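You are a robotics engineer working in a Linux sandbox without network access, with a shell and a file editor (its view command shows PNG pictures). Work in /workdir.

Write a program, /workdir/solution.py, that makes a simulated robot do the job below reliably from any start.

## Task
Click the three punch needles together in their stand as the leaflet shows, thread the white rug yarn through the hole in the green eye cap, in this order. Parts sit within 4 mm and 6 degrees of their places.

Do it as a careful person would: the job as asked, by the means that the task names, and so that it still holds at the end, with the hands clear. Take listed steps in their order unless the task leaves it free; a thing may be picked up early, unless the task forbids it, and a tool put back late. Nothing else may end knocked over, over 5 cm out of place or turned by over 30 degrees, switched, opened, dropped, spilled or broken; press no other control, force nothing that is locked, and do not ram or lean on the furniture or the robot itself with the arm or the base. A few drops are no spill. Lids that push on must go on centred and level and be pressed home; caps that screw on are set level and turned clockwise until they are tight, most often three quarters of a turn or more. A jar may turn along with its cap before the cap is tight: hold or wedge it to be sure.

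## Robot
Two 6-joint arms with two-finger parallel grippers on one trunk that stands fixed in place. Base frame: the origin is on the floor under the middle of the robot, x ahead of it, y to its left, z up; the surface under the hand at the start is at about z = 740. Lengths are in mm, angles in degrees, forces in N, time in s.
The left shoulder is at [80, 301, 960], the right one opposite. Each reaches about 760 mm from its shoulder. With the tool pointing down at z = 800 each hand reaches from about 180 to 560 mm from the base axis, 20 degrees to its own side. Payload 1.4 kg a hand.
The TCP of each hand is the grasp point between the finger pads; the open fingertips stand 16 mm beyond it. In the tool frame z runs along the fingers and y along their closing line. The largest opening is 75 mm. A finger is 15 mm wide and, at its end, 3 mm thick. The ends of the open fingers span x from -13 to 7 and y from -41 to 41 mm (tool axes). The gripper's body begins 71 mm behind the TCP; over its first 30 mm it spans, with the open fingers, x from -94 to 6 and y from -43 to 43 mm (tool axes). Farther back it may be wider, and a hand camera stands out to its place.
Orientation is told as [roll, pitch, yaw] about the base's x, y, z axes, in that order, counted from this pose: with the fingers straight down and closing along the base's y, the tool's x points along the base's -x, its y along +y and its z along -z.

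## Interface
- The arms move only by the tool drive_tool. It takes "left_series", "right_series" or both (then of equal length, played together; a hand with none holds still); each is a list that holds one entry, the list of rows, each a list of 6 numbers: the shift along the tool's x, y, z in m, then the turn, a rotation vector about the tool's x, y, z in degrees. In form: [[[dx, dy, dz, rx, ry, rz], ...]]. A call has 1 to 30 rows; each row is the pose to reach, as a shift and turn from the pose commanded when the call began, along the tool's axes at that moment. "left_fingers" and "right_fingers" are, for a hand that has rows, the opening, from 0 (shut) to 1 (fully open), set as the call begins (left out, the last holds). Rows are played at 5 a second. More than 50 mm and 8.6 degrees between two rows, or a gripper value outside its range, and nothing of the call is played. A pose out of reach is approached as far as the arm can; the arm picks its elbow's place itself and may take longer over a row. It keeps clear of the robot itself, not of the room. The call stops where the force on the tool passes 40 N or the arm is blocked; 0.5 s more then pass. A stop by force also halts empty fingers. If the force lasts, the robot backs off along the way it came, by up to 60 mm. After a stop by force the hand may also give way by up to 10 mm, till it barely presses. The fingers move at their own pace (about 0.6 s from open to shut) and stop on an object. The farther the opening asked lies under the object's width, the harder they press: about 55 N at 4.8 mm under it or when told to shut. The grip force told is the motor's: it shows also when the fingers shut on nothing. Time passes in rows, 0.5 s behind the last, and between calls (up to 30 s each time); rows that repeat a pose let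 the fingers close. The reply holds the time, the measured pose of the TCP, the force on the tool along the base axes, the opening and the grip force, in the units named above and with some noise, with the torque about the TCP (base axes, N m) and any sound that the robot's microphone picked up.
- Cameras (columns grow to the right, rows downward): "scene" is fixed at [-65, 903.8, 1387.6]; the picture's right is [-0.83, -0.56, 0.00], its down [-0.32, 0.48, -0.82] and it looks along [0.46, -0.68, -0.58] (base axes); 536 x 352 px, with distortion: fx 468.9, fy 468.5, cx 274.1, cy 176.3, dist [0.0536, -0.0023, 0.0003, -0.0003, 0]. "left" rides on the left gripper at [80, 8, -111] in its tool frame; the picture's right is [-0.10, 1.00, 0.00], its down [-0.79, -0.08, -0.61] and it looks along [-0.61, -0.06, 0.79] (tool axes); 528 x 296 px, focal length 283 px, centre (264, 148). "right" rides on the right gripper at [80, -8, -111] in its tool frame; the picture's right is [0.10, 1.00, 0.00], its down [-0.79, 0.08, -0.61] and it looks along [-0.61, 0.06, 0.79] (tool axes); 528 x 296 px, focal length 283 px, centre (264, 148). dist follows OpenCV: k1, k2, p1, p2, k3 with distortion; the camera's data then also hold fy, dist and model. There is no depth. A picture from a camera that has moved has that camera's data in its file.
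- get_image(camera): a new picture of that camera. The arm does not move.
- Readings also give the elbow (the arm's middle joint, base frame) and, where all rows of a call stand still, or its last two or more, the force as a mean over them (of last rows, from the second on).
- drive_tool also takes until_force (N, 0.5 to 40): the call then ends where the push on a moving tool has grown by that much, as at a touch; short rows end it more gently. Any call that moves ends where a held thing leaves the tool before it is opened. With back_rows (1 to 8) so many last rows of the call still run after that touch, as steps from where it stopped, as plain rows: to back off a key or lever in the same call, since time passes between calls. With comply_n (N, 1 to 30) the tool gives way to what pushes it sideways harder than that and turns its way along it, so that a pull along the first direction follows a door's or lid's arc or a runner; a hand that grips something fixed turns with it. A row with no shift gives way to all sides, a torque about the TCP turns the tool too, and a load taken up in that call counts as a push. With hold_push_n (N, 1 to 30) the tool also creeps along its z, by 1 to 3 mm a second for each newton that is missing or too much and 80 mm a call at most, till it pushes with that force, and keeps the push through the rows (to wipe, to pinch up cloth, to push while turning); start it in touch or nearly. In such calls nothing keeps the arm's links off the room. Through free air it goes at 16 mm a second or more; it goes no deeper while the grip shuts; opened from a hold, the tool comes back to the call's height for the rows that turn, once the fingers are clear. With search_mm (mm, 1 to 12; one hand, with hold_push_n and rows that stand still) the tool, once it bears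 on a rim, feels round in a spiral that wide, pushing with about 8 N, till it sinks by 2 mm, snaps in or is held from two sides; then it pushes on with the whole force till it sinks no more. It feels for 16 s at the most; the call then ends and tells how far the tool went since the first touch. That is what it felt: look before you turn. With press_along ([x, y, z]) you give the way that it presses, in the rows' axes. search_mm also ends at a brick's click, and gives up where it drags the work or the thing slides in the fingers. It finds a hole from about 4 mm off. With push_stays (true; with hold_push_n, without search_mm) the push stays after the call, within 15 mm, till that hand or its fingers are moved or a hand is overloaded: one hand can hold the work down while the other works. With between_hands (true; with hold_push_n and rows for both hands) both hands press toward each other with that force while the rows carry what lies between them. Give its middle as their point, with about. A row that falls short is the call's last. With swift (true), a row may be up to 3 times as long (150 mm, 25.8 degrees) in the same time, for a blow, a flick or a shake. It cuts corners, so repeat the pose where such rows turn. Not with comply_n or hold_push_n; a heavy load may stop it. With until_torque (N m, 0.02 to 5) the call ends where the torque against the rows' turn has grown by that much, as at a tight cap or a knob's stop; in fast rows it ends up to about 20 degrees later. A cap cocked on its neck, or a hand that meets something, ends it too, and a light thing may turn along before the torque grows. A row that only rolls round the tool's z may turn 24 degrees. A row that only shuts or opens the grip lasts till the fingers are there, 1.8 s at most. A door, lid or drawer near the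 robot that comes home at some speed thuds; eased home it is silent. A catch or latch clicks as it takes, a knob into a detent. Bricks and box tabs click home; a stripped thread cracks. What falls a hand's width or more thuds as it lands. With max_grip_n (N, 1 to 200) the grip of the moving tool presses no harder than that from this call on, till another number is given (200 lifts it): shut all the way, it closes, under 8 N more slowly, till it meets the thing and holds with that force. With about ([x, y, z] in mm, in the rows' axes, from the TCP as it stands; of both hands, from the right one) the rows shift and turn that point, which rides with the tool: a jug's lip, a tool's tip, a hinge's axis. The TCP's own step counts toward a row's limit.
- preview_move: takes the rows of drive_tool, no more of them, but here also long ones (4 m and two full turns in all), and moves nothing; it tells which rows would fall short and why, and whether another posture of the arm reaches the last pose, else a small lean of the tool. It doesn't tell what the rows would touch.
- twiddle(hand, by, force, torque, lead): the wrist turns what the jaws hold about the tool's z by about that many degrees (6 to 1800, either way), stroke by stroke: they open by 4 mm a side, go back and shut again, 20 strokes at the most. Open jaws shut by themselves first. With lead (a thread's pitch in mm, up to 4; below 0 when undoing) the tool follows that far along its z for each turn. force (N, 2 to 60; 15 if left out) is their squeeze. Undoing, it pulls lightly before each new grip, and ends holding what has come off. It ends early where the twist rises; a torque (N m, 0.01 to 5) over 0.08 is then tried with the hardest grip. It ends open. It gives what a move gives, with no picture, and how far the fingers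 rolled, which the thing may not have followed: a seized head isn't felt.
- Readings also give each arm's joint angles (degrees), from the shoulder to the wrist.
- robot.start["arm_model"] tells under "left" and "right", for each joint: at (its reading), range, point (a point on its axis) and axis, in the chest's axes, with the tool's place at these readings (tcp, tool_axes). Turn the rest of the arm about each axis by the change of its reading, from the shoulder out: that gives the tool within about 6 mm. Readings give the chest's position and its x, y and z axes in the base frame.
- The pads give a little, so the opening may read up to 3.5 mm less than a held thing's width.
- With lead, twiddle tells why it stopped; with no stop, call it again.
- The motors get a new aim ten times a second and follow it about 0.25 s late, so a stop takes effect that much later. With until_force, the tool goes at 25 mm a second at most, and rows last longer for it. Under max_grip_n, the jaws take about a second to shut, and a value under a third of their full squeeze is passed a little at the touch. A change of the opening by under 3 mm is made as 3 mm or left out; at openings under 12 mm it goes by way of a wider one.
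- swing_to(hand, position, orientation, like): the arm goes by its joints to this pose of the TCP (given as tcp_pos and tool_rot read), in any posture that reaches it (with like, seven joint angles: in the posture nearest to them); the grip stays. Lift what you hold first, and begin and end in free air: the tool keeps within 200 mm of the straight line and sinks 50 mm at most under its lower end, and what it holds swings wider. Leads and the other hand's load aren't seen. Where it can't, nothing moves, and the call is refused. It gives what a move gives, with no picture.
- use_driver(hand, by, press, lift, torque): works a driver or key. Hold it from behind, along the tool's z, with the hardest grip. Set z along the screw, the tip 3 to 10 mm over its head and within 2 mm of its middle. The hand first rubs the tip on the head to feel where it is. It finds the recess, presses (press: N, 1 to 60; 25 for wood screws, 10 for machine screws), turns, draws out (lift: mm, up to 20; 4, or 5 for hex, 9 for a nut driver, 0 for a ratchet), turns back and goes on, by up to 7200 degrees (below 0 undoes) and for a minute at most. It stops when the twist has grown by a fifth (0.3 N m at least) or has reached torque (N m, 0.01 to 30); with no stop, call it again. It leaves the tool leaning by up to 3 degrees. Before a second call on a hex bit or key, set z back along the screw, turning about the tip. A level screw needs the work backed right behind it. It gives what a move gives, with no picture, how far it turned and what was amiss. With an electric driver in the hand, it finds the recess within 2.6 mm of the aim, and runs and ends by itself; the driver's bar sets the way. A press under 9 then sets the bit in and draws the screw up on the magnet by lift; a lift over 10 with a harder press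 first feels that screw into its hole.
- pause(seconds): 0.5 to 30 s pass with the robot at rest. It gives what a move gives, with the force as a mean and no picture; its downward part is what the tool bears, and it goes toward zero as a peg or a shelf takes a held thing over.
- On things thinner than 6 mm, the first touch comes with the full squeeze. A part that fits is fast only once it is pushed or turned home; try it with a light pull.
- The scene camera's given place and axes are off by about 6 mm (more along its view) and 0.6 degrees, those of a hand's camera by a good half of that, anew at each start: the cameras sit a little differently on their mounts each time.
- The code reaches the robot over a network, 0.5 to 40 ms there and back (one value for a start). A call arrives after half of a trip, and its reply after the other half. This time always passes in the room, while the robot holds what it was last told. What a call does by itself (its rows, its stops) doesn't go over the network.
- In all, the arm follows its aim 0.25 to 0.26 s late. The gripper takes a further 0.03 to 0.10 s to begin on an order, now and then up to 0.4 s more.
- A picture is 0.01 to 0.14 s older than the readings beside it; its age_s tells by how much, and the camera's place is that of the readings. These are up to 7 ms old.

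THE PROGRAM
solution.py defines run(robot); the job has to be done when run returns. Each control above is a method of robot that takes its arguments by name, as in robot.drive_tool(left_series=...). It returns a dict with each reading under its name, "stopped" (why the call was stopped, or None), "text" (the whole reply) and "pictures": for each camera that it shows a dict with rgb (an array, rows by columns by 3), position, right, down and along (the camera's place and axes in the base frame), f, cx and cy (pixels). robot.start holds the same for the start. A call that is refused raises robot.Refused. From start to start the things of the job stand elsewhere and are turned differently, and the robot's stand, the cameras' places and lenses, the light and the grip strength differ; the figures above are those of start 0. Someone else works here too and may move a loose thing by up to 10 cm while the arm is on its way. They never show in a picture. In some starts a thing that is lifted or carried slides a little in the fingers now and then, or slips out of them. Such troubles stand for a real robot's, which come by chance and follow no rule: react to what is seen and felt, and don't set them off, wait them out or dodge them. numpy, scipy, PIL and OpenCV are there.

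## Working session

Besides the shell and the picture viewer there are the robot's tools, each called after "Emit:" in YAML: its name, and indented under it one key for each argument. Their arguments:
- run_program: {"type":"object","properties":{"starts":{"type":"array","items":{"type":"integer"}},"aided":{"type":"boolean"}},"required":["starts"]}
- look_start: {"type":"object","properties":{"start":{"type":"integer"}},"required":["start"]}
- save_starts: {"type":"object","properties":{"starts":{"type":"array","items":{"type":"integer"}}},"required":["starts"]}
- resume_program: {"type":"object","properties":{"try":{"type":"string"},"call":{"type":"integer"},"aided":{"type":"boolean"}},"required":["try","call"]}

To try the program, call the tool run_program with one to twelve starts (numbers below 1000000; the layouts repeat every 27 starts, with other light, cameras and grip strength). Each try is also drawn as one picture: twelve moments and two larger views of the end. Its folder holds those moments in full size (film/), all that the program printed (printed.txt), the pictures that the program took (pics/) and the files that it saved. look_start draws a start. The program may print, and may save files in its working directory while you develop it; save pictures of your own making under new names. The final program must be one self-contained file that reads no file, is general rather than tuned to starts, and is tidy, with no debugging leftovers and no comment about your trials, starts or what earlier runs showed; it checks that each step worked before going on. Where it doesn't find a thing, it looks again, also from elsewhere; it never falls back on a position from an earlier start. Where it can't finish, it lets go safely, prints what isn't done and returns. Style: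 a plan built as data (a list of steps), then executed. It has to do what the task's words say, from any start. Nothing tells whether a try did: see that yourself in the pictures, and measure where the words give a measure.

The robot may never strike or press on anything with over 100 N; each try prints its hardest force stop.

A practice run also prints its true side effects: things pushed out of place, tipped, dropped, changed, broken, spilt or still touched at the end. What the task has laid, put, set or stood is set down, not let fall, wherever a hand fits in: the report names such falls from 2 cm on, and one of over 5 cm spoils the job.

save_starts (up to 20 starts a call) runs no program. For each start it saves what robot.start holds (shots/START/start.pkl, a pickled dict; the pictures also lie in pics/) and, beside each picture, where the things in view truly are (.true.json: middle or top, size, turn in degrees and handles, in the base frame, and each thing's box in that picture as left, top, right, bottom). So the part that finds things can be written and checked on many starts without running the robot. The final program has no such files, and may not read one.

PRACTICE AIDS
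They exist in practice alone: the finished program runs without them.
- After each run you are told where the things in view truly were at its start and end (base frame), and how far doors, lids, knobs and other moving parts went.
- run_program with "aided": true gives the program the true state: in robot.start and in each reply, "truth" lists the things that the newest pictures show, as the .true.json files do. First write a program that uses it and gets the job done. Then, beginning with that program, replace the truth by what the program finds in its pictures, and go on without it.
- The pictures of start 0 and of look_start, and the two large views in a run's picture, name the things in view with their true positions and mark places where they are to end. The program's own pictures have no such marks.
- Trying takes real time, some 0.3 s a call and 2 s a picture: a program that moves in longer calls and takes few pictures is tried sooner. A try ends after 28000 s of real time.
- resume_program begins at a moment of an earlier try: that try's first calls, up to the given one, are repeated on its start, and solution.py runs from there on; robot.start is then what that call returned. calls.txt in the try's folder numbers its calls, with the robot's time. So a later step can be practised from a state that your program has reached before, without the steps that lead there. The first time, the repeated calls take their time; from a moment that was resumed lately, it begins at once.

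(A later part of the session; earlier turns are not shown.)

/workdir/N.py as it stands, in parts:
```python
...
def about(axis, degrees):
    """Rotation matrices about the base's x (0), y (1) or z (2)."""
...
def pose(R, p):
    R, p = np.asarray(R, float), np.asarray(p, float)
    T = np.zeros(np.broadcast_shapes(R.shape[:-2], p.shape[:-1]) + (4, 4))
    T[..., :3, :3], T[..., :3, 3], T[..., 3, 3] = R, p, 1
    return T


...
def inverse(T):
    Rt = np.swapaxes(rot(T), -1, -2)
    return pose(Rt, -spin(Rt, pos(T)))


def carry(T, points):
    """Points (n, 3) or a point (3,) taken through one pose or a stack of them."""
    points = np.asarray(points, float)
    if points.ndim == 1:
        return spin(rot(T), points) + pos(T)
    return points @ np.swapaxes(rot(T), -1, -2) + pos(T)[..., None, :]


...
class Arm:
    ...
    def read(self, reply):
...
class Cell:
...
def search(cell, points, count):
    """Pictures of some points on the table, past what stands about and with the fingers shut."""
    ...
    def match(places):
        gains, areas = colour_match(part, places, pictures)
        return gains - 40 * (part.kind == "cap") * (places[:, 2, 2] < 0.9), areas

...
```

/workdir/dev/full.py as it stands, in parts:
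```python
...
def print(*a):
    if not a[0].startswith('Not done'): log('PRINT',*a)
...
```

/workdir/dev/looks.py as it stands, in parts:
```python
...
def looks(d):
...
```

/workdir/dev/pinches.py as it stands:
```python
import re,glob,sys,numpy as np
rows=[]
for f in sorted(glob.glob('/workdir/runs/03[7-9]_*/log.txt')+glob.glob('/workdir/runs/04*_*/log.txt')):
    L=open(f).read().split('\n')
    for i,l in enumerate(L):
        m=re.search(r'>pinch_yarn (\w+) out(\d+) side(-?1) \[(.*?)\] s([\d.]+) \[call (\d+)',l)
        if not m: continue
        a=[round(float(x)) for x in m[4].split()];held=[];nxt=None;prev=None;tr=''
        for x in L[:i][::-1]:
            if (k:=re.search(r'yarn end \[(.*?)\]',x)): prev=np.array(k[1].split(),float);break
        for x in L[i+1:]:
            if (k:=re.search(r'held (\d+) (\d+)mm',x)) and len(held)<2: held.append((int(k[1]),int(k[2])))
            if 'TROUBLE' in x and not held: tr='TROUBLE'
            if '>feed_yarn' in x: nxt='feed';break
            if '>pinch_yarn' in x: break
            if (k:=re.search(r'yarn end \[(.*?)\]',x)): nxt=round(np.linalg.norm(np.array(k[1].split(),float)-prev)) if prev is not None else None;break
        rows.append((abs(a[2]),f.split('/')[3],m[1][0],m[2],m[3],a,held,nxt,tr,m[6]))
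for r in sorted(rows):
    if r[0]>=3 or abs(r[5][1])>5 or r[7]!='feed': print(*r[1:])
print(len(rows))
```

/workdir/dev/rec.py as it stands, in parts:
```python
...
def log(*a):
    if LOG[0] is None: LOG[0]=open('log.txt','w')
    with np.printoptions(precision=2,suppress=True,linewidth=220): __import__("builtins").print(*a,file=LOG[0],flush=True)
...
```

```bash
cd /workdir; cat src/p4*.py | head -60; cat > dev/t_miss.py <<'E'
import re,ast,sys,glob,numpy as np
for d in sorted(glob.glob('/workdir/runs/03[5-9]_*')+glob.glob('/workdir/runs/04*')):
    try: L=open(d+'/log.txt').read().split('\n')
    except: continue
    f=False;out=[]
    for l in L:
        if '>feed_yarn' in l: f=True;pre=None
        if re.search('>draw_yarn|>recover|>lay_yarn',l):
            if f and out and 'draw_yarn' in l: out[-1].append('OK')
            f=False
        if not f: continue
        if m:=re.match(r' *feed (\w+) (\S+) (.*)',l): fd=m[1]+m[3]
        if m:=re.match(r' *held (\d+) (\d+)mm (\[\[.*?\]\]) in eye frame (\[\[.*?\]\])',l):
            e=np.array(ast.literal_eval(m[4]))
            if abs(e[0,0])>30: pre=(int(m[1]),e)
            elif pre: out.append([pre[0],fd,'pre',(pre[1][1]-pre[1][0]).round().tolist(),'tip err',pre[1][1,1:].round().tolist(),'post root',e[0].round().tolist(),'tip',e[1].round().tolist()]);pre=None
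    for o in out: print(d.split('/')[-1],*o)
E
python3 dev/t_miss.py | tail -60
```

```text
# ---------------------------------------------------------------- the things of the job

STAND_SIZE = np.array([240.0, 90.0, 46.0])
STAND_TOP = TABLE + STAND_SIZE[2]
BLOCK_SIZE = np.array([160.0, 48.0, 40.0])
HOLES = {"red": (-75.0, 8.0), "blue": (0.0, 8.0), "green": (75.0, 8.0)}
NEEDLE = {"red": 27.0, "blue": 31.0, "green": 34.0}
KINDS = ("point", "handle", "cap")
EYE_CENTRE, EYE_RADIUS = 13.0, 5.5
EYED = "green cap"


@dataclass
class Thing:
    """A rigid thing: what the cameras look for and the room it takes; its z is up when assembled."""
    name: str
    kind: str
    colour: str
    drums: list
    stages: np.ndarray = None

    def shape(self, place):
        if self.stages is None:
            return Box(place @ at(z=-STAND_SIZE[2] / 2), STAND_SIZE)
        return Lathe(place, self.stages)

    def middles(self):
        return np.array([(*drum.at, (drum.low + drum.high) / 2) for drum in self.drums])

    def trace(self, picture, place, span, shapes=()):
        own = [] if self.stages is None else [Lathe(place, self.stages + [0.4, -0.4, -0.8])]
        return Edges(picture, place, self.drums, span, [*shapes, *own])

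    def lowest(self, place):
        """The height of its lowest point."""
        rise = place[..., 2, 2, None]
        low, high, radius = self.stages.T
        return place[..., 2, 3] + (np.minimum(low * rise, high * rise) - radius * np.sqrt(1.000001 - rise**2)).min(-1)


def make_part(kind, colour):
    if kind == "point":
        tip = -7 - NEEDLE[colour]
        drums = [Drum(colour, -6.8, 6.8, 7.6), Drum("grey", tip + 2, -8, 1.5, "rod"), Drum("grey", 8, 16, 3, "rod")]
        stages = [(tip, -7, 1.5), (-7, 7, 8), (7, 17, 3)]
    elif kind == "handle":
        drums = [Drum(colour, -6.5, 9.5, 9.8, "band"), Drum(colour, -36.5, -32.3, 14.4, "band", slants=(48, 180))]
        stages = [(-45, -40, 7), (-40, -36.5, 11), (-36.5, -32.3, 14.4), (-32.3, -26, 11), (-26, -6.5, 8.6),
                  (-6.5, 9.5, 9.8), (9.5, 31, 8.4), (31, 38, 11.5), (38, 45, 5)]
    else:
        drums = [Drum(colour, -6.2, 6.2, 12.1, bevel=1)]
        stages = [(-6.5, 6.5, 12), (6.5, 19.5, 1.5)]
    return Thing(f"{colour} {kind}", kind, colour, drums, np.array(stages, float))


PARTS = {part.name: part for part in (make_part(kind, colour) for kind in KINDS for colour in COLOURS)}
STAND = Thing("stand", "stand", "", [Drum(colour, 0, 0, radius, "disc", HOLES[colour], bare=bare) for colour in COLOURS
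                                     for radius, bare in ((18, False), (9, True))])
THINGS = {"stand": STAND, **PARTS}

037_start26 339 left('out', 31) pre [32.0, -7.0, -7.0] tip err [2.0, -4.0] post root [-3.0, -1.0, 0.0] tip [26.0, -6.0, -8.0] OK
038_start28 212 right('in', 88) pre [-32.0, 14.0, 0.0] tip err [7.0, 0.0] post root [4.0, -1.0, -2.0] tip [-32.0, 4.0, 1.0] OK OK
038_start29 230 right('in', 90) pre [-36.0, 10.0, -0.0] tip err [1.0, -7.0] post root [5.0, -0.0, 3.0] tip [-32.0, 1.0, -1.0] OK
038_start35 259 left('out', 15) pre [32.0, -9.0, 1.0] tip err [1.0, -2.0] post root [-4.0, -1.0, 1.0] tip [-4.0, -31.0, -12.0]
038_start37 257 right('out', 25) pre [36.0, -2.0, -0.0] tip err [2.0, 1.0] post root [-5.0, -1.0, 2.0] tip [20.0, 5.0, -12.0] OK
038_start40 258 right('in', 72) pre [-34.0, 15.0, -1.0] tip err [4.0, -0.0] post root [4.0, -1.0, 1.0] tip [-32.0, 6.0, -0.0] OK
038_start43 281 right('in', 80) pre [-33.0, -11.0, -5.0] tip err [-0.0, 0.0] post root [3.0, 2.0, 0.0] tip [-27.0, -14.0, 1.0] OK
038_start45 210 right('in', 87) pre [-37.0, -2.0, -2.0] tip err [2.0, 4.0] post root [6.0, -8.0, 12.0] tip [-14.0, 12.0, -15.0]
038_start45 220 right('in', 90) pre [-35.0, 1.0, -10.0] tip err [8.0, -13.0] post root [6.0, -10.0, 8.0] tip [-13.0, 14.0, -13.0]
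038_start45 230 right('in', 90) pre [-35.0, 2.0, -11.0] tip err [4.0, 0.0] post root [2.0, -1.0, 4.0] tip [-29.0, -5.0, -11.0] OK
038_start46 203 right('in', 79) pre [-36.0, -3.0, 6.0] tip err [-0.0, 0.0] post root [5.0, 2.0, 0.0] tip [-29.0, -6.0, 6.0] OK
038_start47 217 left('in', 61) pre [-31.0, -3.0, -16.0] tip err [-2.0, -4.0] post root [2.0, 1.0, -0.0] tip [-30.0, -0.0, -14.0] OK OK OK
038_start51 232 right('in', 79) pre [-37.0, -9.0, -9.0] tip err [-9.0, -13.0] post root [6.0, -2.0, 0.0] tip [-16.0, -32.0, -2.0]
038_start51 242 right('in', 84) pre [-37.0, -10.0, -7.0] tip err [-4.0, 3.0] post root [8.0, -7.0, 11.0] tip [-17.0, 11.0, -14.0] OK
038_start51 321 left('in', 65) pre [-35.0, 2.0, -9.0] tip err [2.0, 5.0] post root [2.0, 2.0, 3.0] tip [-34.0, -2.0, -0.0] OK
039_start54 195 right('out', 83) pre [37.0, -5.0, 1.0] tip err [-0.0, 5.0] post root [-5.0, -1.0, 4.0] tip [1.0, -35.0, -11.0]
039_start54 212 right('out', 63) pre [38.0, -4.0, 1.0] tip err [-6.0, 4.0] post root [-6.0, -1.0, -0.0] tip [30.0, -3.0, -10.0] OK
039_start57 186 right('in', 75) pre [-37.0, 0.0, 2.0] tip err [-0.0, -3.0] post root [4.0, 0.0, -1.0] tip [-33.0, 1.0, -1.0] OK
039_start58 218 right('in', 86) pre [-34.0, 6.0, -0.0] tip err [-1.0, -7.0] post root [7.0, -1.0, 0.0] tip [-24.0, -1.0, -1.0] OK
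039_start59 236 right('in', 87) pre [-34.0, -9.0, 5.0] tip err [-4.0, 4.0] post root [4.0, -2.0, 3.0] tip [-31.0, -10.0, 10.0] OK
039_start60 228 right('in', 77) pre [-37.0, -2.0, -0.0] tip err [-0.0, -7.0] post root [6.0, 1.0, 4.0] tip [-26.0, -1.0, -1.0] OK
039_start61 205 right('in', 81) pre [-33.0, -3.0, -3.0] tip err [1.0, -4.0] post root [5.0, 2.0, 6.0] tip [-24.0, -5.0, -9.0] OK
039_start63 204 right('in', 80) pre [-37.0, -4.0, 4.0] tip err [-2.0, -4.0] post root [3.0, 1.0, 4.0] tip [-32.0, -4.0, -0.0] OK
039_start64 232 right('out', 77) pre [29.0, -15.0, -12.0] tip err [-16.0, -1.0] post root [-4.0, 4.0, 1.0] tip [25.0, -12.0, -11.0] OK
039_start66 214 right('in', 88) pre [-32.0, -4.0, -17.0] tip err [2.0, -5.0] post root [7.0, 3.0, 6.0] tip [-28.0, 3.0, 12.0]
039_start66 224 right('in', 90) pre [-35.0, -1.0, 4.0] tip err [1.0, 19.0] post root [8.0, 1.0, 4.0] tip [-27.0, 1.0, -6.0] OK
039_start76 207 right('in', 87) pre [-38.0, -3.0, 4.0] tip err [5.0, 0.0] post root [6.0, 2.0, 4.0] tip [-11.0, 2.0, 36.0]
039_start76 224 right('in', 80) pre [-35.0, 1.0, -12.0] tip err [15.0, -21.0] post root [6.0, 2.0, 8.0] tip [2.0, 8.0, -9.0]
039_start76 239 right('in', 91) pre [-32.0, -15.0, 2.0] tip err [-0.0, 1.0] post root [6.0, 6.0, -5.0] tip [-16.0, -20.0, 8.0] OK
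040_start100 206 right('in', 77) pre [-35.0, -2.0, -8.0] tip err [2.0, -6.0] post root [7.0, -1.0, 5.0] tip [-27.0, -2.0, -2.0] OK
040_start102 225 right('in', 63) pre [-35.0, 0.0, 3.0] tip err [-1.0, -3.0] post root [5.0, 1.0, 1.0] tip [-32.0, -1.0, 7.0] OK
040_start104 206 right('out', 66) pre [33.0, -2.0, -4.0] tip err [1.0, -2.0] post root [-6.0, -0.0, 2.0] tip [5.0, 24.0, -17.0]
040_start104 221 right('out', 32) pre [25.0, -14.0, 17.0] tip err [-8.0, 14.0] post root [-4.0, 3.0, -0.0] tip [21.0, -15.0, 13.0] OK
040_start107 221 left('out', 16) pre [40.0, 14.0, -9.0] tip err [-0.0, -6.0] post root [-5.0, -3.0, -2.0] tip [28.0, 11.0, -17.0]
040_start107 231 left('out', 11) pre [42.0, -4.0, -9.0] tip err [-2.0, -4.0] post root [-5.0, -0.0, 0.0] tip [32.0, 2.0, -12.0] OK
040_start68 251 right('out', 86) pre [30.0, 8.0, -17.0] tip err [8.0, -3.0] post root [-4.0, -2.0, 2.0] tip [26.0, 6.0, -10.0]
040_start68 261 right('out', 87) pre [34.0, 8.0, -8.0] tip err [1.0, 1.0] post root [-6.0, -2.0, 1.0] tip [26.0, 3.0, -12.0] OK OK OK
040_start78 221 right('in', 77) pre [-36.0, 2.0, -8.0] tip err [3.0, -11.0] post root [7.0, -0.0, 4.0] tip [-29.0, -2.0, -6.0] OK
040_start82 336 right('out', 75) pre [29.0, -13.0, -7.0] tip err [-7.0, 2.0] post root [-5.0, 1.0, 4.0] tip [-8.0, -2.0, -39.0]
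040_start92 239 right('in', 84) pre [-35.0, 2.0, 0.0] tip err [-3.0, -6.0] post root [6.0, -2.0, 3.0] tip [-31.0, -1.0, 6.0] OK
040_start96 332 right('in', 89) pre [-34.0, -9.0, 4.0] tip err [1.0, 2.0] post root [4.0, 2.0, 4.0] tip [-29.0, -8.0, 2.0] OK
040_start97 208 right('in', 80) pre [-32.0, 11.0, -9.0] tip err [11.0, -11.0] post root [6.0, -1.0, 4.0] tip [-18.0, -5.0, 27.0]
040_start97 218 right('in', 76) pre [-30.0, 9.0, -10.0] tip err [4.0, -9.0] post root [6.0, 0.0, 3.0] tip [-16.0, -13.0, 28.0]
040_start97 228 right('in', 66) pre [-31.0, -1.0, 1.0] tip err [-4.0, 10.0] post root [4.0, 2.0, 4.0] tip [-11.0, -7.0, 39.0]
040_start97 238 right('in', 68) pre [-30.0, 2.0, 15.0] tip err [-2.0, 14.0] post root [6.0, 1.0, 2.0] tip [-28.0, 1.0, 12.0] OK
040_start98 214 right('in', 75) pre [-35.0, -4.0, 3.0] tip err [-4.0, -3.0] post root [5.0, -0.0, 4.0] tip [-16.0, 3.0, 37.0]
040_start98 224 right('in', 84) pre [-31.0, 12.0, 11.0] tip err [13.0, 9.0] post root [5.0, -2.0, 3.0] tip [-26.0, 11.0, 10.0] OK
```

```bash
cd /workdir; grep -h "held 2[0-9][0-9] " runs/040_start97/log.txt | cut -c1-220 | head -12; cat dev/looks.py; ls dev
```

```text
     held 201 36mm [[6.8, -0.0, 14.0], [24.7, 1.1, 14.0], [42.7, 2.2, 14.0]] in eye frame [[313.0, -53.5, -111.6], [346.6, -66.4, -111.4]] capyaw -85 tip [ -20. -282. -140.]
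     held 203 54mm [[6.8, -0.0, 14.0], [34.3, 4.5, 14.0], [56.8, 13.9, 14.0]] in eye frame [[315.5, -39.8, -101.9], [359.2, -68.0, -101.7]] capyaw -85 tip [ -37. -344. -154.]
   held 208 36mm [[6.8, 0.2, 15.0], [22.8, -3.0, 20.9], [38.4, -5.6, 27.4]] in eye frame [[55.5, 0.5, -1.7], [24.0, 11.2, -10.9]] capyaw -85 tip [ 12. -21.  -5.]
   held 212 34mm [[6.8, 1.2, 14.8], [18.9, 13.8, 12.0], [29.5, 24.5, 7.3]] in eye frame [[6.0, -0.6, 3.9], [-17.6, -4.7, 27.2]] capyaw -85 tip [-8. 17. 36.]
   held 218 34mm [[6.8, -0.0, 14.0], [21.8, -2.9, 23.1], [32.8, -9.9, 32.0]] in eye frame [[53.1, -5.8, 1.0], [23.0, 3.6, -9.4]] capyaw -85 tip [  0. -19.   0.]
   held 222 36mm [[6.8, 1.2, 14.7], [20.7, 11.4, 9.9], [33.6, 19.1, 0.8]] in eye frame [[5.6, 0.3, 3.1], [-15.7, -13.2, 27.5]] capyaw -85 tip [-15.  13.  33.]
   held 228 32mm [[6.8, 0.4, 14.9], [21.7, 1.7, 19.6], [36.3, -0.3, 24.0]] in eye frame [[50.8, -3.4, 9.3], [19.9, -4.5, 9.9]] capyaw -85 tip [  2. -20.  30.]
   held 232 40mm [[6.8, 1.3, 14.5], [19.3, 14.4, 6.2], [29.1, 28.5, -3.8]] in eye frame [[4.4, 1.8, 3.6], [-11.0, -7.2, 39.0]] capyaw -85 tip [-5. 10. 41.]
   held 238 34mm [[6.7, -0.6, 15.3], [22.5, 7.3, 17.8], [36.5, 14.4, 17.0]] in eye frame [[51.1, -4.7, -0.8], [21.3, -2.2, 14.0]] capyaw -85 tip [ -12.  -93. -142.]
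   held 242 36mm [[6.8, 0.3, 14.9], [23.8, 4.6, 17.8], [40.5, 9.7, 18.1]] in eye frame [[5.5, 1.1, 2.3], [-28.2, 0.6, 12.1]] capyaw -85 tip [-2. 29. 19.]
from load import *
import N
class Un(pickle.Unpickler):
    def persistent_load(self,k): return None if k=='robot' else getattr(N,k[6:])
class FakeArm: pass
def looks(d):
    f=open(f'/workdir/runs/{d}/looks.pkl','rb')
    while True:
        try: k,n,B,p,furn,gaps,T=Un(f).load()
        except EOFError: return
        for h in HANDS:
            if (h,'stretch') not in B.slots: B.renew((h,'stretch'),*ARM_ERRORS['stretch'][::-1])
        cell=Cell.__new__(Cell);cell.belief=B;cell.furniture=furn;cell.arms={};cell.yarn_fold=None;cell.rng=np.random.default_rng(0)
        for h in HANDS:
            a=FakeArm();a.q=p.postures[h];a.gap=gaps[h];a.tool=B.tool(h,a.q);cell.arms[h]=a
        p.rgb=p.rgb.astype(np.float32);p.after=p.place;cell.situate(p)
        yield k,n,cell,p,{t['name']:t for t in T or []}
def crop(p,point,half=22,scale=5,pts=None,col=(0,255,255)):
    u=np.round(p.project(point)).astype(int);im=cv2.copyMakeBorder(p.rgb.clip(0,255).astype(np.uint8)[...,::-1],200,200,200,200,0)
    im=cv2.resize(im[u[1]+200-half:u[1]+200+half,u[0]+200-half:u[0]+200+half],None,fx=scale,fy=scale,interpolation=cv2.INTER_CUBIC)
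    if pts is not None:
        for v in p.project(pts): cv2.circle(im,tuple(int(x) for x in np.round((v-u+half+.5)*scale-.5)),1,col,-1)
    return im
band.py
body.py
cal1.py
cal2.py
cal3.py
cal4.py
cal5.py
cal6.py
cal7.py
calib.py
calls.py
ck.py
crops.py
ed.py
exp1.py
exp2.py
exp3.py
exp4.py
exp5.py
exp6.py
fake.py
fine.py
fine2.py
fine3.py
fine4.py
full.py
hlib.py
jumps.py
load.py
looks.py
mk_held.py
moved.py
new_strands.py
new_trace.py
pinches.py
push.py
rec.py
smoke.py
smoke2.py
snaps.py
snaps2.py
stiff.py
stiff2.py
stops.py
survey.py
synth.py
t_41.py
t_a.py
t_aim.py
t_aside.py
t_b.py
t_bank.py
t_bev.py
t_bev2.py
t_block.py
t_body.py
t_c.py
t_cast.py
t_cast2.py
t_confirm.py
t_confirm2.py
t_confirm3.py
t_d.py
t_e.py
t_evid.py
t_eye.py
t_eye2.py
t_eye3.py
t_eyes.py
t_eyeviews.py
t_feed.py
t_feed2.py
t_feed3.py
t_feeds.py
t_find.py
t_find2.py
t_find3.py
t_find4.py
t_find5.py
t_find6.py
t_find7.py
t_follow.py
t_furn.py
t_green.py
t_hand.py
t_held.py
t_held2.py
t_idle.py
t_in.py
t_lead.py
t_leaf.py
t_meet.py
t_miss.py
t_miss2.py
t_mosaic.py
t_mount.py
t_mount2.py
t_pin2.py
t_pinch.py
t_pinches.py
t_plan.py
t_push.py
t_push2.py
t_rake.py
t_reach.py
t_roll.py
t_roll2.py
t_roll3.py
t_roll4.py
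t_s46.py
t_seen.py
t_shove.py
t_shove2.py
t_shove3.py
t_shove4.py
t_spot.py
t_stop.py
t_trace.py
t_up.py
t_why.py
t_why2.py
t_y2.py
t_yarn.py
t_z.py
trace.py
x_play.py
yl.sh
yl2.sh
ylib.py
ymont.py
```

```bash
cd /workdir/dev; export OMP_NUM_THREADS=1 OPENBLAS_NUM_THREADS=1; cat t_held2.py | head -40; cat > t_tip.py <<'E'
from looks import *
import re,ast
d=sys.argv[1];a,b=int(sys.argv[2]),int(sys.argv[3])
for k,n,cell,p,T in looks(d):
    if a<=k<=b:
        y,c=T.get('white rug yarn'),T.get('green cap')
        s=''
        if y and c:
            E=pose(about(2,c['yaw']),np.array(c['centre'])+[0,0,6.5]);s=carry(inverse(E),np.array(y['corners'])).round().tolist()
        print(k,n,p.camera,s, y and {q:v for q,v in y.items() if q not in('corners','name','box')} if k==a else '')
E
timeout 300 python3 t_tip.py 040_start97 203 243
```

```text
from hlib import *
def level_end(cell, picture):
    tool = cell.arms[cell.yarn_hand].tool
    root = tool @ yarn_root(cell.pinch.angles[1])
    shown, directions = plain_evidence(picture, pos(root)), np.arange(-80.0, 81, 5)
    def value(points):
        return shown(carry(root, points))
    direction = directions[value(heading(directions)[:, None] * np.arange(2.0, 11)[:, None]).mean(-1).argmax()]
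    return carry(inverse(tool) @ root, follow_strand(value, np.zeros(3), direction, YARN_STEP, LONGEST_RUN))
if __name__=='__main__':
    C=[c for c in held_cases() if c['kind']=='pinch'];ims=[]
    for n,c in enumerate(C):
        cell=c['cell'];tool=cell.arms[c['hand']].tool;out=[]
        for p in pics_of(c):
            r=level_end(cell,p);out.append(round(length_of(r)))
            im,px=patch_of(p,p.rgb,carry(tool,[30,0,18]),45,130)
            for v in px(carry(tool,r[::-2])): cv2.circle(im,tuple(map(int,v)),1,(0,0,255),-1)
            cv2.putText(im,f"{n} {out[-1]}",(3,14),0,.5,(255,0,0),2);ims.append(im)
        print(n,out,end=' ')
    sheet(ims,14)
204 red cap right  
205 red cap right  
206 red cap left  
207 red cap left  
209 red cap right  
210 red cap left  
211 red cap left  
213 green cap left  
214 green cap right  
215 green cap right  
216 green cap left  
217 green cap left  
219 green cap right  
220 green cap left  
221 green cap left  
223 green cap left  
224 green cap right  
225 green cap right  
226 green cap left  
227 green cap left  
229 green cap right  
230 green cap left  
231 green cap left  
233 green cap left  
234 green cap right  
235 green cap right  
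236 green cap left  
237 green cap left  
239 green cap right  
240 green cap left  
241 green cap left  
243 green cap left  
```

```bash
cd /workdir; cat > dev/t_tip.py <<'E'
import re,ast,sys,glob,numpy as np
for d in sorted(glob.glob('/workdir/runs/03[5-9]_*')+glob.glob('/workdir/runs/04*')):
    try: L=open(d+'/log.txt').read().split('\n')
    except: continue
    f=False;last=None
    for l in L:
        if '>feed_yarn' in l: f=True;pre=None
        if re.search('>draw_yarn|>recover|>lay_yarn',l): f=False
        if not f: continue
        if m:=re.match(r' *feed (\w+) (\S+) (.*)',l): fd=m[1]+m[3]
        if m:=re.match(r' *held (\d+) (\d+)mm (\[\[.*?\]\]) in eye frame (\[\[.*?\]\]) capyaw (\S+) tip \[(.*)\]',l):
            e=np.array(ast.literal_eval(m[4]));a=np.radians(float(m[5]));t=np.array(m[6].split(),float)
            t=np.array([np.cos(a)*t[0]+np.sin(a)*t[1],-np.sin(a)*t[0]+np.cos(a)*t[1],t[2]-6.5])
            if t[0]*e[1,0]<0: t[:2]*=-1
            if abs(e[0,0])>30: print(d.split('/')[-1],m[1],fd,m[2],'err',(e[1]-t).round())
E
python3 dev/t_tip.py; sed -n 1,60p dev/trace.py
```

```text
037_start26 32 left('out', 3) 32 err [-5. -7. 11.]
037_start26 37 left('out', 32) 0 err [-33. -16.  23.]
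037_start26 39 left('out', 32) 0 err [-33. -16.  23.]
037_start26 125 left('in', 52) 10 err [ -5. -20.  31.]
037_start26 127 left('in', 52) 46 err [-36. -35.  49.]
037_start26 132 left('in', 66) 6 err [-28. -17.  68.]
037_start26 134 left('in', 66) 6 err [-27. -16.  70.]
037_start26 198 left('out', 43) 42 err [ 26.  -9. -25.]
037_start26 203 left('in', 17) 68 err [-27.  13.  54.]
037_start26 205 left('in', 17) 0 err [ 21. -21.  23.]
037_start26 268 left('out', 50) 68 err [-51.  10. -36.]
037_start26 270 left('out', 50) 68 err [-50.  13. -34.]
037_start26 327 left('out', 50) 56 err [ 51.  -6. -21.]
037_start26 329 left('out', 50) 34 err [ 38. -18. -12.]
037_start26 334 left('out', 9) 32 err [ 42. -10. -10.]
037_start26 339 left('out', 31) 36 err [ 35. -11. -12.]
038_start28 212 right('in', 88) 36 err [ 1. -1.  2.]
038_start29 230 right('in', 90) 38 err [ 0. -0.  2.]
038_start35 259 left('out', 15) 34 err [ 45. -13.   3.]
038_start35 269 left('out', 14) 34 err [ 51.  25. 120.]
038_start37 257 right('out', 25) 38 err [-2. -2. -1.]
038_start40 258 right('in', 72) 38 err [0. 1. 2.]
038_start43 276 right('in', 80) 38 err [2. 0. 0.]
038_start43 281 right('in', 80) 36 err [ 0. -1.  2.]
038_start45 210 right('in', 87) 38 err [-148.   -9.  162.]
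038_start45 220 right('in', 90) 38 err [-117.   -3.  146.]
038_start45 230 right('in', 90) 38 err [-120.   -6.  159.]
038_start46 203 right('in', 79) 38 err [-171.  -19.  162.]
038_start47 217 left('in', 61) 38 err [2. 0. 0.]
038_start51 232 right('in', 79) 40 err [ 0. -1.  0.]
038_start51 242 right('in', 84) 40 err [ 0. -0.  0.]
038_start51 316 left('in', 72) 40 err [-3. 22. -5.]
038_start51 321 left('in', 65) 38 err [ 3. 11. -1.]
039_start54 195 right('out', 83) 40 err [0. 0. 5.]
039_start54 207 right('out', 76) 38 err [-0. -1. -3.]
039_start54 212 right('out', 63) 40 err [ 0. -1.  3.]
039_start57 186 right('in', 75) 38 err [1. 1. 2.]
039_start58 218 right('in', 86) 36 err [2. 1. 2.]
039_start59 236 right('in', 87) 38 err [-294.  190.  137.]
039_start60 228 right('in', 77) 38 err [-0.  1.  4.]
039_start61 205 right('in', 81) 34 err [ 2. -0. -0.]
039_start63 204 right('in', 80) 38 err [ 1. -1.  4.]
039_start64 232 right('out', 77) 36 err [-2.  1.  1.]
039_start66 214 right('in', 88) 38 err [-200.  -24.  156.]
039_start66 224 right('in', 90) 36 err [-183.  -19.  181.]
039_start76 207 right('in', 87) 42 err [-104.   14.  161.]
039_start76 217 right('in', 87) 46 err [-92.   3. 189.]
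039_start76 219 right('in', 87) 40 err [-21.   6.  90.]
039_start76 224 right('in', 80) 38 err [-104.   30.  140.]
039_start76 234 right('in', 85) 40 err [-102.   25.  157.]
039_start76 239 right('in', 91) 40 err [-104.   15.  162.]
040_start100 206 right('in', 77) 38 err [-153.  -18.  155.]
040_start102 225 right('in', 63) 36 err [-95.  42. 158.]
040_start104 206 right('out', 66) 34 err [0. 1. 3.]
040_start104 216 right('out', 40) 34 err [-1. -1.  2.]
040_start104 221 right('out', 32) 34 err [-0. -2.  4.]
040_start107 221 left('out', 16) 44 err [ 2. -1. -1.]
040_start107 231 left('out', 11) 44 err [-9. 17. -0.]
040_start68 251 right('out', 86) 36 err [ 47.  -5. -15.]
040_start68 261 right('out', 87) 36 err [50. -5. -1.]
040_start78 221 right('in', 77) 38 err [1. 0. 2.]
040_start82 275 right('in', 81) 32 err [   8. -146.  154.]
040_start82 280 right('out', 86) 38 err [35. 10. 63.]
040_start82 285 right('in', 90) 32 err [ 14.  -0. 101.]
040_start82 290 right('out', 60) 36 err [ 72. -36.  91.]
040_start82 295 right('in', 100) 34 err [ 12. -15.  95.]
040_start82 300 right('out', 60) 38 err [ 46. -40.  89.]
040_start82 311 right('in', 87) 36 err [-16. -54. 142.]
040_start82 316 right('out', 62) 38 err [ 45. -29. -24.]
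040_start82 321 right('in', 80) 36 err [ 8. 35. 79.]
040_start82 326 right('out', 73) 34 err [ 38. -28. -22.]
040_start82 331 right('in', 81) 36 err [-16. -62. 131.]
040_start82 336 right('out', 75) 34 err [ 44. -18. -20.]
040_start82 354 right('in', 77) 48 err [ 30. -14.  90.]
040_start82 356 right('in', 77) 40 err [ 15. -26.  96.]
040_start82 374 right('out', 75) 42 err [-9. 99. -6.]
040_start82 376 right('out', 75) 42 err [-11.  96.  -8.]
040_start82 378 right('out', 75) 42 err [-11.  95.  -6.]
040_start82 383 right('out', 60) 42 err [ 37. -51.  89.]
040_start82 385 right('out', 60) 42 err [ 38. -52.  90.]
040_start82 387 right('out', 60) 42 err [ 38. -51.  90.]
040_start82 392 right('out', 84) 42 err [-17. 115.  43.]
040_start82 394 right('out', 84) 42 err [-17. 115.  43.]
040_start82 396 right('out', 84) 42 err [-17. 114.  42.]
040_start92 239 right('in', 84) 36 err [ 2.  0. -0.]
040_start96 230 right('in', 70) 22 err [-24.   1. -11.]
040_start96 235 right('in', 69) 24 err [-0. -0.  3.]
040_start96 240 right('in', 86) 28 err [-26.   4. -10.]
040_start96 327 right('in', 72) 36 err [-28.  14. -10.]
040_start96 332 right('in', 89) 36 err [-7.  0.  1.]
040_start97 208 right('in', 80) 36 err [2. 1. 1.]
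040_start97 218 right('in', 76) 34 err [ 4.  5. -3.]
040_start97 228 right('in', 66) 32 err [ -0.  -5. -14.]
040_start97 238 right('in', 68) 34 err [-70.  18. 162.]
040_start98 214 right('in', 75) 36 err [-49.  -5.   4.]
040_start98 224 right('in', 84) 36 err [-44.  13.  10.]
def truth_of(cell,name):
    for t in getattr(cell.robot,'last',{}).get('truth',[]) or []:
        if t['name']==tname(name): return t
import copy
LOOKS=[None]
def keep_look(cell,B,p,n):
    if LOOKS[0] is None: LOOKS[0]=open('looks.pkl','wb')
    q=copy.copy(p);q.rgb=p.rgb.astype(np.float16);q.maps={};q.found={}
    Pick(LOOKS[0]).dump((SHOT[0]+1,n,B,q,cell.furniture,{h:a.gap for h,a in cell.arms.items()},cell.robot.last.get('truth')));LOOKS[0].flush()
DEPTH=[0];FOCUS=['']
def traced(fn,show=True):
    def call(*a,**k):
        args=[x for x in a if isinstance(x,(str,Grasp,Pinch))];cell=a[0]
        if args and isinstance(args[0],str) and args[0] in THINGS: FOCUS[0]=args[0]
        log('  '*DEPTH[0]+f'>{fn.__name__}',*[f'{x.hand} p{x.pitch} r{x.roll:.0f} s{x.score:.2f} w{x.grip.width} o{x.grip.opening:.0f} d{x.grip.depth} k{x.grip.skew}' if isinstance(x,Grasp) else f'{x.hand} out{x.out:.0f} side{x.side} {x.angles.round()} s{x.score:.2f}' if isinstance(x,Pinch) else x for x in args],f'[call {cell.robot.n}]');DEPTH[0]+=1
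        try: r=fn(*a,**k)
        except Trouble as e: log('  '*DEPTH[0]+'TROUBLE',e);raise
        finally: DEPTH[0]-=1
        if isinstance(r,Grasp): log('  '*DEPTH[0]+' ->',f'{r.hand} p{r.pitch} r{r.roll:.0f} s{r.score:.2f}')
        return r
    return call
def trace_all(names):
    for n in names: globals()[n]=traced(globals()[n])
    look=Cell.look
    def new_look(cell,hand,*a,**k):
        n=FOCUS[0];before=cell.place(n) if n in cell.known() else None
        B=copy.deepcopy(cell.belief);p=look(cell,hand,*a,**k);keep_look(cell,B,p,n);shot(cell,p,n.replace(' ','_'));msg=''
        if before is not None:
            t=truth_of(cell,n);ts=truth_of(cell,'stand')
            if ts: GAUGE[0]=centre_of('stand',cell.place('stand'))-ts['centre']
            P=cell.place(n);s=p.found.get(n)
            msg=f"{n}: {'%d/%d'%(s.hits,s.looked) if s else '-'} moved {norm(pos(P)-pos(before)):.1f}"
            if t: msg+=f" err {np.round(centre_of(n,P)-GAUGE[0]-t['centre'],1)} tilt {angle_between(P[:3,2],UP):.0f}/{t['tilt']} yaw {t['yaw']:.0f} z {t['centre'][2]:.0f}"
        log('  '*DEPTH[0]+f'look {SHOT[0]} {hand[0]} found {len(p.found)} missed {p.missed}',msg);return p
    Cell.look=new_look
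    lean=Arm.lean
    def new_lean(arm,force,goal,point):
        try: lean(arm,force,goal,point)
        finally: log('  '*DEPTH[0]+f'lean {force} f',arm.force.round(1),'is',(-arm.miss(goal,point)).round(1),'lead',(arm.aim-arm.motor).round(1),'snaps',arm.snaps)
    Arm.lean=new_lean
    creep=Arm.creep
    def new_creep(arm,goal,point=(0,0,0),*a,**k):
        q=arm.q;creep(arm,goal,point,*a,**k)
        if VERBOSE[0]: log('  '*DEPTH[0]+'creep',(-arm.miss(goal,point)).round(1),'f',arm.force.round(1),'dq',(arm.q-q).round(1))
    Arm.creep=new_creep
    fingers=Arm.set_fingers
    def new_fingers(arm,opening,**k):
        fingers(arm,opening,**k);log('  '*DEPTH[0]+f'fingers {arm.hand[0]} {opening} -> {arm.gap} f',arm.force.round(1))
    Arm.set_fingers=new_fingers
GAUGE=[np.zeros(3)];VERBOSE=[False]
```

```bash
cd /workdir; python3 dev/pinches.py | tail -42; grep -n ">take_yarn" runs/040_start82/log.txt | head; grep -E "^ *(>take_yarn|>pinch_yarn|>lay_yarn|>feed_yarn|yarn end|PRINT|feed |held )" runs/040_start82/log.txt | cut -c1-130 | head -90
```

```text
039_start59 r 38 1 [0, 0, 0] [(222, 56), (224, 64)] 245  771
039_start64 r 38 1 [-14, 6, 0] [(225, 68), (227, 38)] feed  852
039_start76 r 38 1 [0, 0, 0] [(326, 22), (328, 0)] 160  1091
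039_start76 r 38 1 [1, 0, 0] [(429, 0), (431, 0)] 32  1375
040_start96 r 29 1 [-13, 6, 0] [(223, 24), (225, 24)] feed  859
040_start96 r 38 1 [0, 0, 0] [(273, 44), (275, 44)] 352  995
040_start96 r 38 1 [0, 0, 0] [(313, 48), (315, 48)] 375  1138
039_start64 r 75 1 [12, -9, 1] [(219, 68), (221, 68)] 188  820
039_start76 r 33 1 [5, 0, -1] [(436, 0), (438, 0)] 198  1413
040_start68 r 38 1 [29, 12, -2] [(237, 34), (239, 34)] feed  869
039_start59 r 38 1 [-7, -3, 3] [(229, 36), (231, 36)] feed  807
040_start82 r 38 1 [25, -21, 4] [(240, 28), (242, 14)] 210  902
039_start76 r 160 1 [-5, -10, -5] [(304, 68), (306, 68)] 472  1017
039_start76 r 23 -1 [-42, 11, -6] [(467, 0), (469, 0)] None  1513
040_start107 r 38 -1 [-25, 9, -6] [(199, 68), (201, 68)] 137  723
040_start82 r 38 1 [-8, -23, 6] [(259, 58), (261, 60)] 212  986
040_start96 r 167 1 [-30, 13, -6] [(281, 66), (283, 68)] None  1035
040_start96 r 38 1 [-15, 16, 8] [(205, 36), (207, 0)] 5  755
040_start82 r 38 1 [-3, -17, 9] [(230, 52), (232, 56)] 4  864
040_start82 r 38 1 [4, -16, 9] [(220, 52), (222, 60)] 13  827
040_start96 r 38 -1 [-29, -30, -9] [(211, 0), (213, 0)] 4  790
040_start96 r 55 -1 [13, 25, -9] [(217, 26), (219, 68)] 282  820
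039_start64 r 38 -1 [-33, 3, 10] [] 2 TROUBLE 774
039_start76 l 29 -1 [-17, -6, -10] [(271, 24), (273, 34)] 8  913
040_start107 l 33 1 [-9, 16, 10] [] 4 TROUBLE 706
040_start82 r 38 1 [-29, 10, 10] [(361, 0), (363, 0)] 49  1289
49
639:>take_yarn [call 824]
750:>take_yarn [call 979]
858:>take_yarn [call 1109]
950:>take_yarn [call 1234]
993:>take_yarn [call 1284]
PRINT Could not put the blue point in its place: something is in the way of the left hand
PRINT Could not put the blue handle in its place: something is in the way of the left hand
>take_yarn [call 824]
   feed left 0.26 ('in', 33)
   feed right 0.35 ('in', 88)
   yarn end [ 575. -198.  742.] dir -94 len 729
  >pinch_yarn right out38 side1 [  4. -16.   9.] s0.39 [call 827]
     held 220 52mm [[11.3, -0.0, 12.3], [35.6, 4.6, 5.2], [60.2, 6.6, -1.9]] in eye frame [[115.3, -362.3, -115.7], [102.7, -412.1
     held 222 60mm [[11.3, -0.0, 12.3], [32.6, 14.7, 6.1], [61.1, 16.4, -2.2]] in eye frame [[129.1, -368.7, -103.9], [106.8, -418
  >lay_yarn [call 848]
     feed left 0.25 ('in', 36)
     feed right 0.32 ('in', 80)
   yarn end [ 563. -194.  742.] dir -109 len 510
  >pinch_yarn right out38 side1 [ -3. -17.   9.] s0.39 [call 864]
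     held 230 52mm [[11.3, -0.0, 12.3], [34.5, 2.7, 5.3], [59.1, 4.5, -2.1]] in eye frame [[112.9, -359.8, -117.1], [104.3, -409.2
     held 232 56mm [[11.3, -0.0, 12.3], [33.6, 13.2, 5.6], [60.1, 14.4, -2.4]] in eye frame [[127.4, -365.4, -104.7], [108.6, -414
  >lay_yarn [call 886]
     feed left 0.27 ('in', 50)
     feed right 0.34 ('in', 89)
   yarn end [ 567. -192.  742.] dir -104 len 501
  >pinch_yarn right out38 side1 [ 25. -21.   4.] s0.34 [call 902]
     held 240 28mm [[11.1, -0.0, 11.8], [23.7, -1.3, 6.9], [36.3, 2.3, 2.0]] in eye frame [[110.5, -357.2, -114.1], [93.6, -378.4,
     held 242 14mm [[11.1, -0.0, 11.8], [8.2, 6.2, 13.0], [2.7, 6.9, 15.1]] in eye frame [[120.8, -370.3, -102.8], [120.1, -359.0,
  >lay_yarn [call 925]
     feed left 0.27 ('in', 70)
     feed right 0.38 ('in', 82)
   yarn end [440. -25. 742.] dir 45 len 45
  >pinch_yarn left out35 side1 [ 0. -0.  0.] s0.50 [call 946]
     held 251 32mm [[6.8, -0.0, 14.0], [18.4, 10.5, 14.0], [30.5, 20.8, 14.0]] in eye frame [[-54.9, -271.0, -113.8], [-23.4, -273
     held 253 32mm [[6.8, -0.0, 14.0], [18.5, 10.4, 14.0], [30.5, 20.6, 14.0]] in eye frame [[-66.4, -256.9, -104.1], [-35.0, -258
>feed_yarn [call 972]
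   feed left 0 None
  >lay_yarn [call 972]
     feed left 0.27 ('in', 54)
     feed right 0.35 ('in', 88)
PRINT Could not push the yarn into the green eye: the yarn does not go into the eye
>take_yarn [call 979]
   feed left 0.25 ('in', 67)
   feed right 0.37 ('in', 79)
   yarn end [522. -90. 742.] dir -165 len 171
  >pinch_yarn right out38 side1 [ -8. -23.   6.] s0.29 [call 986]
     held 259 58mm [[11.0, -0.0, 11.7], [38.5, -0.7, 0.0], [61.9, 10.6, -9.9]] in eye frame [[80.6, -283.3, -116.7], [28.4, -304.4
     held 261 60mm [[11.0, -0.0, 11.7], [38.5, 1.7, 0.0], [62.1, 15.8, -10.0]] in eye frame [[82.8, -298.0, -108.6], [27.7, -314.8
  >lay_yarn [call 1009]
     feed left 0.27 ('in', 43)
     feed right 0.35 ('in', 89)
   yarn end [355.  40. 742.] dir -170 len 654
  >pinch_yarn right out33 side1 [-0.  0. -0.] s0.50 [call 1023]
     held 268 34mm [[6.8, -0.0, 14.0], [24.0, -4.9, 14.0], [39.6, -8.4, 14.0]] in eye frame [[-105.0, -177.3, -113.0], [-138.2, -1
     held 270 34mm [[6.8, -0.0, 14.0], [24.1, -4.6, 14.0], [39.8, -6.1, 14.0]] in eye frame [[-112.8, -190.2, -103.6], [-145.3, -1
>feed_yarn [call 1043]
   feed right 0.3 ('in', 81)
   held 275 32mm [[6.8, -0.8, 15.1], [20.5, -7.7, 12.0], [32.6, -17.2, 15.1]] in eye frame [[51.0, -7.1, 11.6], [24.3, -1.6, -2.2]
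   feed right 0.23 ('out', 86)
   held 280 38mm [[6.8, -0.1, 15.0], [26.4, 1.1, 12.0], [41.9, 8.1, 6.6]] in eye frame [[-49.7, 7.1, 9.3], [-29.7, -7.8, -18.2]] c
   feed right 0.28 ('in', 90)
   held 285 32mm [[6.8, 1.0, 15.0], [22.0, -2.8, 13.2], [35.6, -9.4, 17.3]] in eye frame [[55.7, -1.9, -0.5], [29.8, 8.8, -13.2]] 
   feed right 0.19 ('out', 60)
   held 290 36mm [[6.8, 0.3, 15.4], [24.1, 4.4, 14.9], [39.2, 13.5, 12.0]] in eye frame [[-49.9, 6.0, 7.5], [-27.9, -13.0, -12.3]]
   feed right 0.47 ('in', 100)
   held 295 34mm [[6.8, -0.2, 15.0], [23.8, -4.7, 12.2], [38.1, -9.1, 16.2]] in eye frame [[51.4, -8.5, 3.5], [31.2, 4.0, -18.8]] 
   feed right 0.26 ('out', 60)
   held 300 38mm [[6.8, 0.3, 15.4], [26.1, 5.0, 15.1], [41.0, 14.8, 14.3]] in eye frame [[-52.1, 9.9, 5.5], [-31.0, -9.9, -17.8]] 
  >lay_yarn [call 1101]
     feed left 0.24 ('in', 70)
     feed right 0.35 ('in', 83)
PRINT Could not push the yarn into the green eye: the yarn does not go into the eye
>take_yarn [call 1109]
   feed left 0.26 ('in', 70)
   feed right 0.32 ('in', 75)
   yarn end [327. -43. 742.] dir -156 len 123
  >pinch_yarn right out38 side1 [ 0. -0. -0.] s1.00 [call 1112]
     held 304 36mm [[6.8, -0.0, 14.0], [24.7, -0.0, 14.0], [41.7, 4.6, 14.0]] in eye frame [[-118.7, -260.7, -112.0], [-142.8, -28
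     held 306 36mm [[6.8, -0.0, 14.0], [24.7, -0.1, 14.0], [41.6, 5.1, 14.0]] in eye frame [[-107.6, -269.2, -103.2], [-132.0, -29
>feed_yarn [call 1137]
   feed right 0.29 ('in', 87)
   held 311 36mm [[6.8, 0.0, 15.0], [22.2, -7.3, 13.6], [36.3, -16.2, 17.8]] in eye frame [[53.0, -8.5, 4.3], [27.7, 0.6, -16.3]] 
   feed right 0.21 ('out', 62)
   held 316 38mm [[6.7, -0.0, 14.0], [26.2, 1.8, 17.7], [42.2, 9.5, 18.1]] in eye frame [[-53.1, 2.7, 3.7], [-28.2, -9.8, -20.5]] 
   feed right 0.21 ('in', 80)
   held 321 36mm [[6.7, -1.0, 14.2], [23.7, -6.2, 14.9], [37.8, -14.1, 21.5]] in eye frame [[54.6, -13.0, -0.5], [28.1, -1.6, -19.
   feed right 0.19 ('out', 73)
   held 326 34mm [[6.8, -0.0, 14.0], [24.4, 1.4, 16.4], [39.1, 6.7, 16.4]] in eye frame [[-53.6, 5.6, 11.5], [-31.2, -5.2, -10.3]]
   feed right 0.18 ('in', 81)
   held 331 36mm [[6.8, -0.0, 14.0], [23.4, -6.5, 14.8], [38.9, -12.5, 19.3]] in eye frame [[50.9, -8.4, 1.1], [23.6, -0.4, -19.2]
   feed right 0.22 ('out', 75)
   held 336 34mm [[6.8, 1.0, 14.3], [23.9, -2.9, 13.5], [38.0, -7.9, 11.9]] in eye frame [[-52.5, 5.6, 9.0], [-23.3, -7.0, 2.1]] c
   held 340 44mm [[6.8, 1.3, 13.3], [15.9, 20.0, 14.9], [25.7, 38.6, 21.2]] in eye frame [[-4.7, 0.7, 3.5], [-7.9, -2.1, -38.9]] c
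   held 342 36mm [[6.8, 1.0, 14.3], [17.9, 7.9, 3.9], [26.9, 16.7, -7.4]] in eye frame [[-4.3, 1.6, 3.5], [-2.4, -27.2, -13.5]] ca
  >lay_yarn [call 1227]
```

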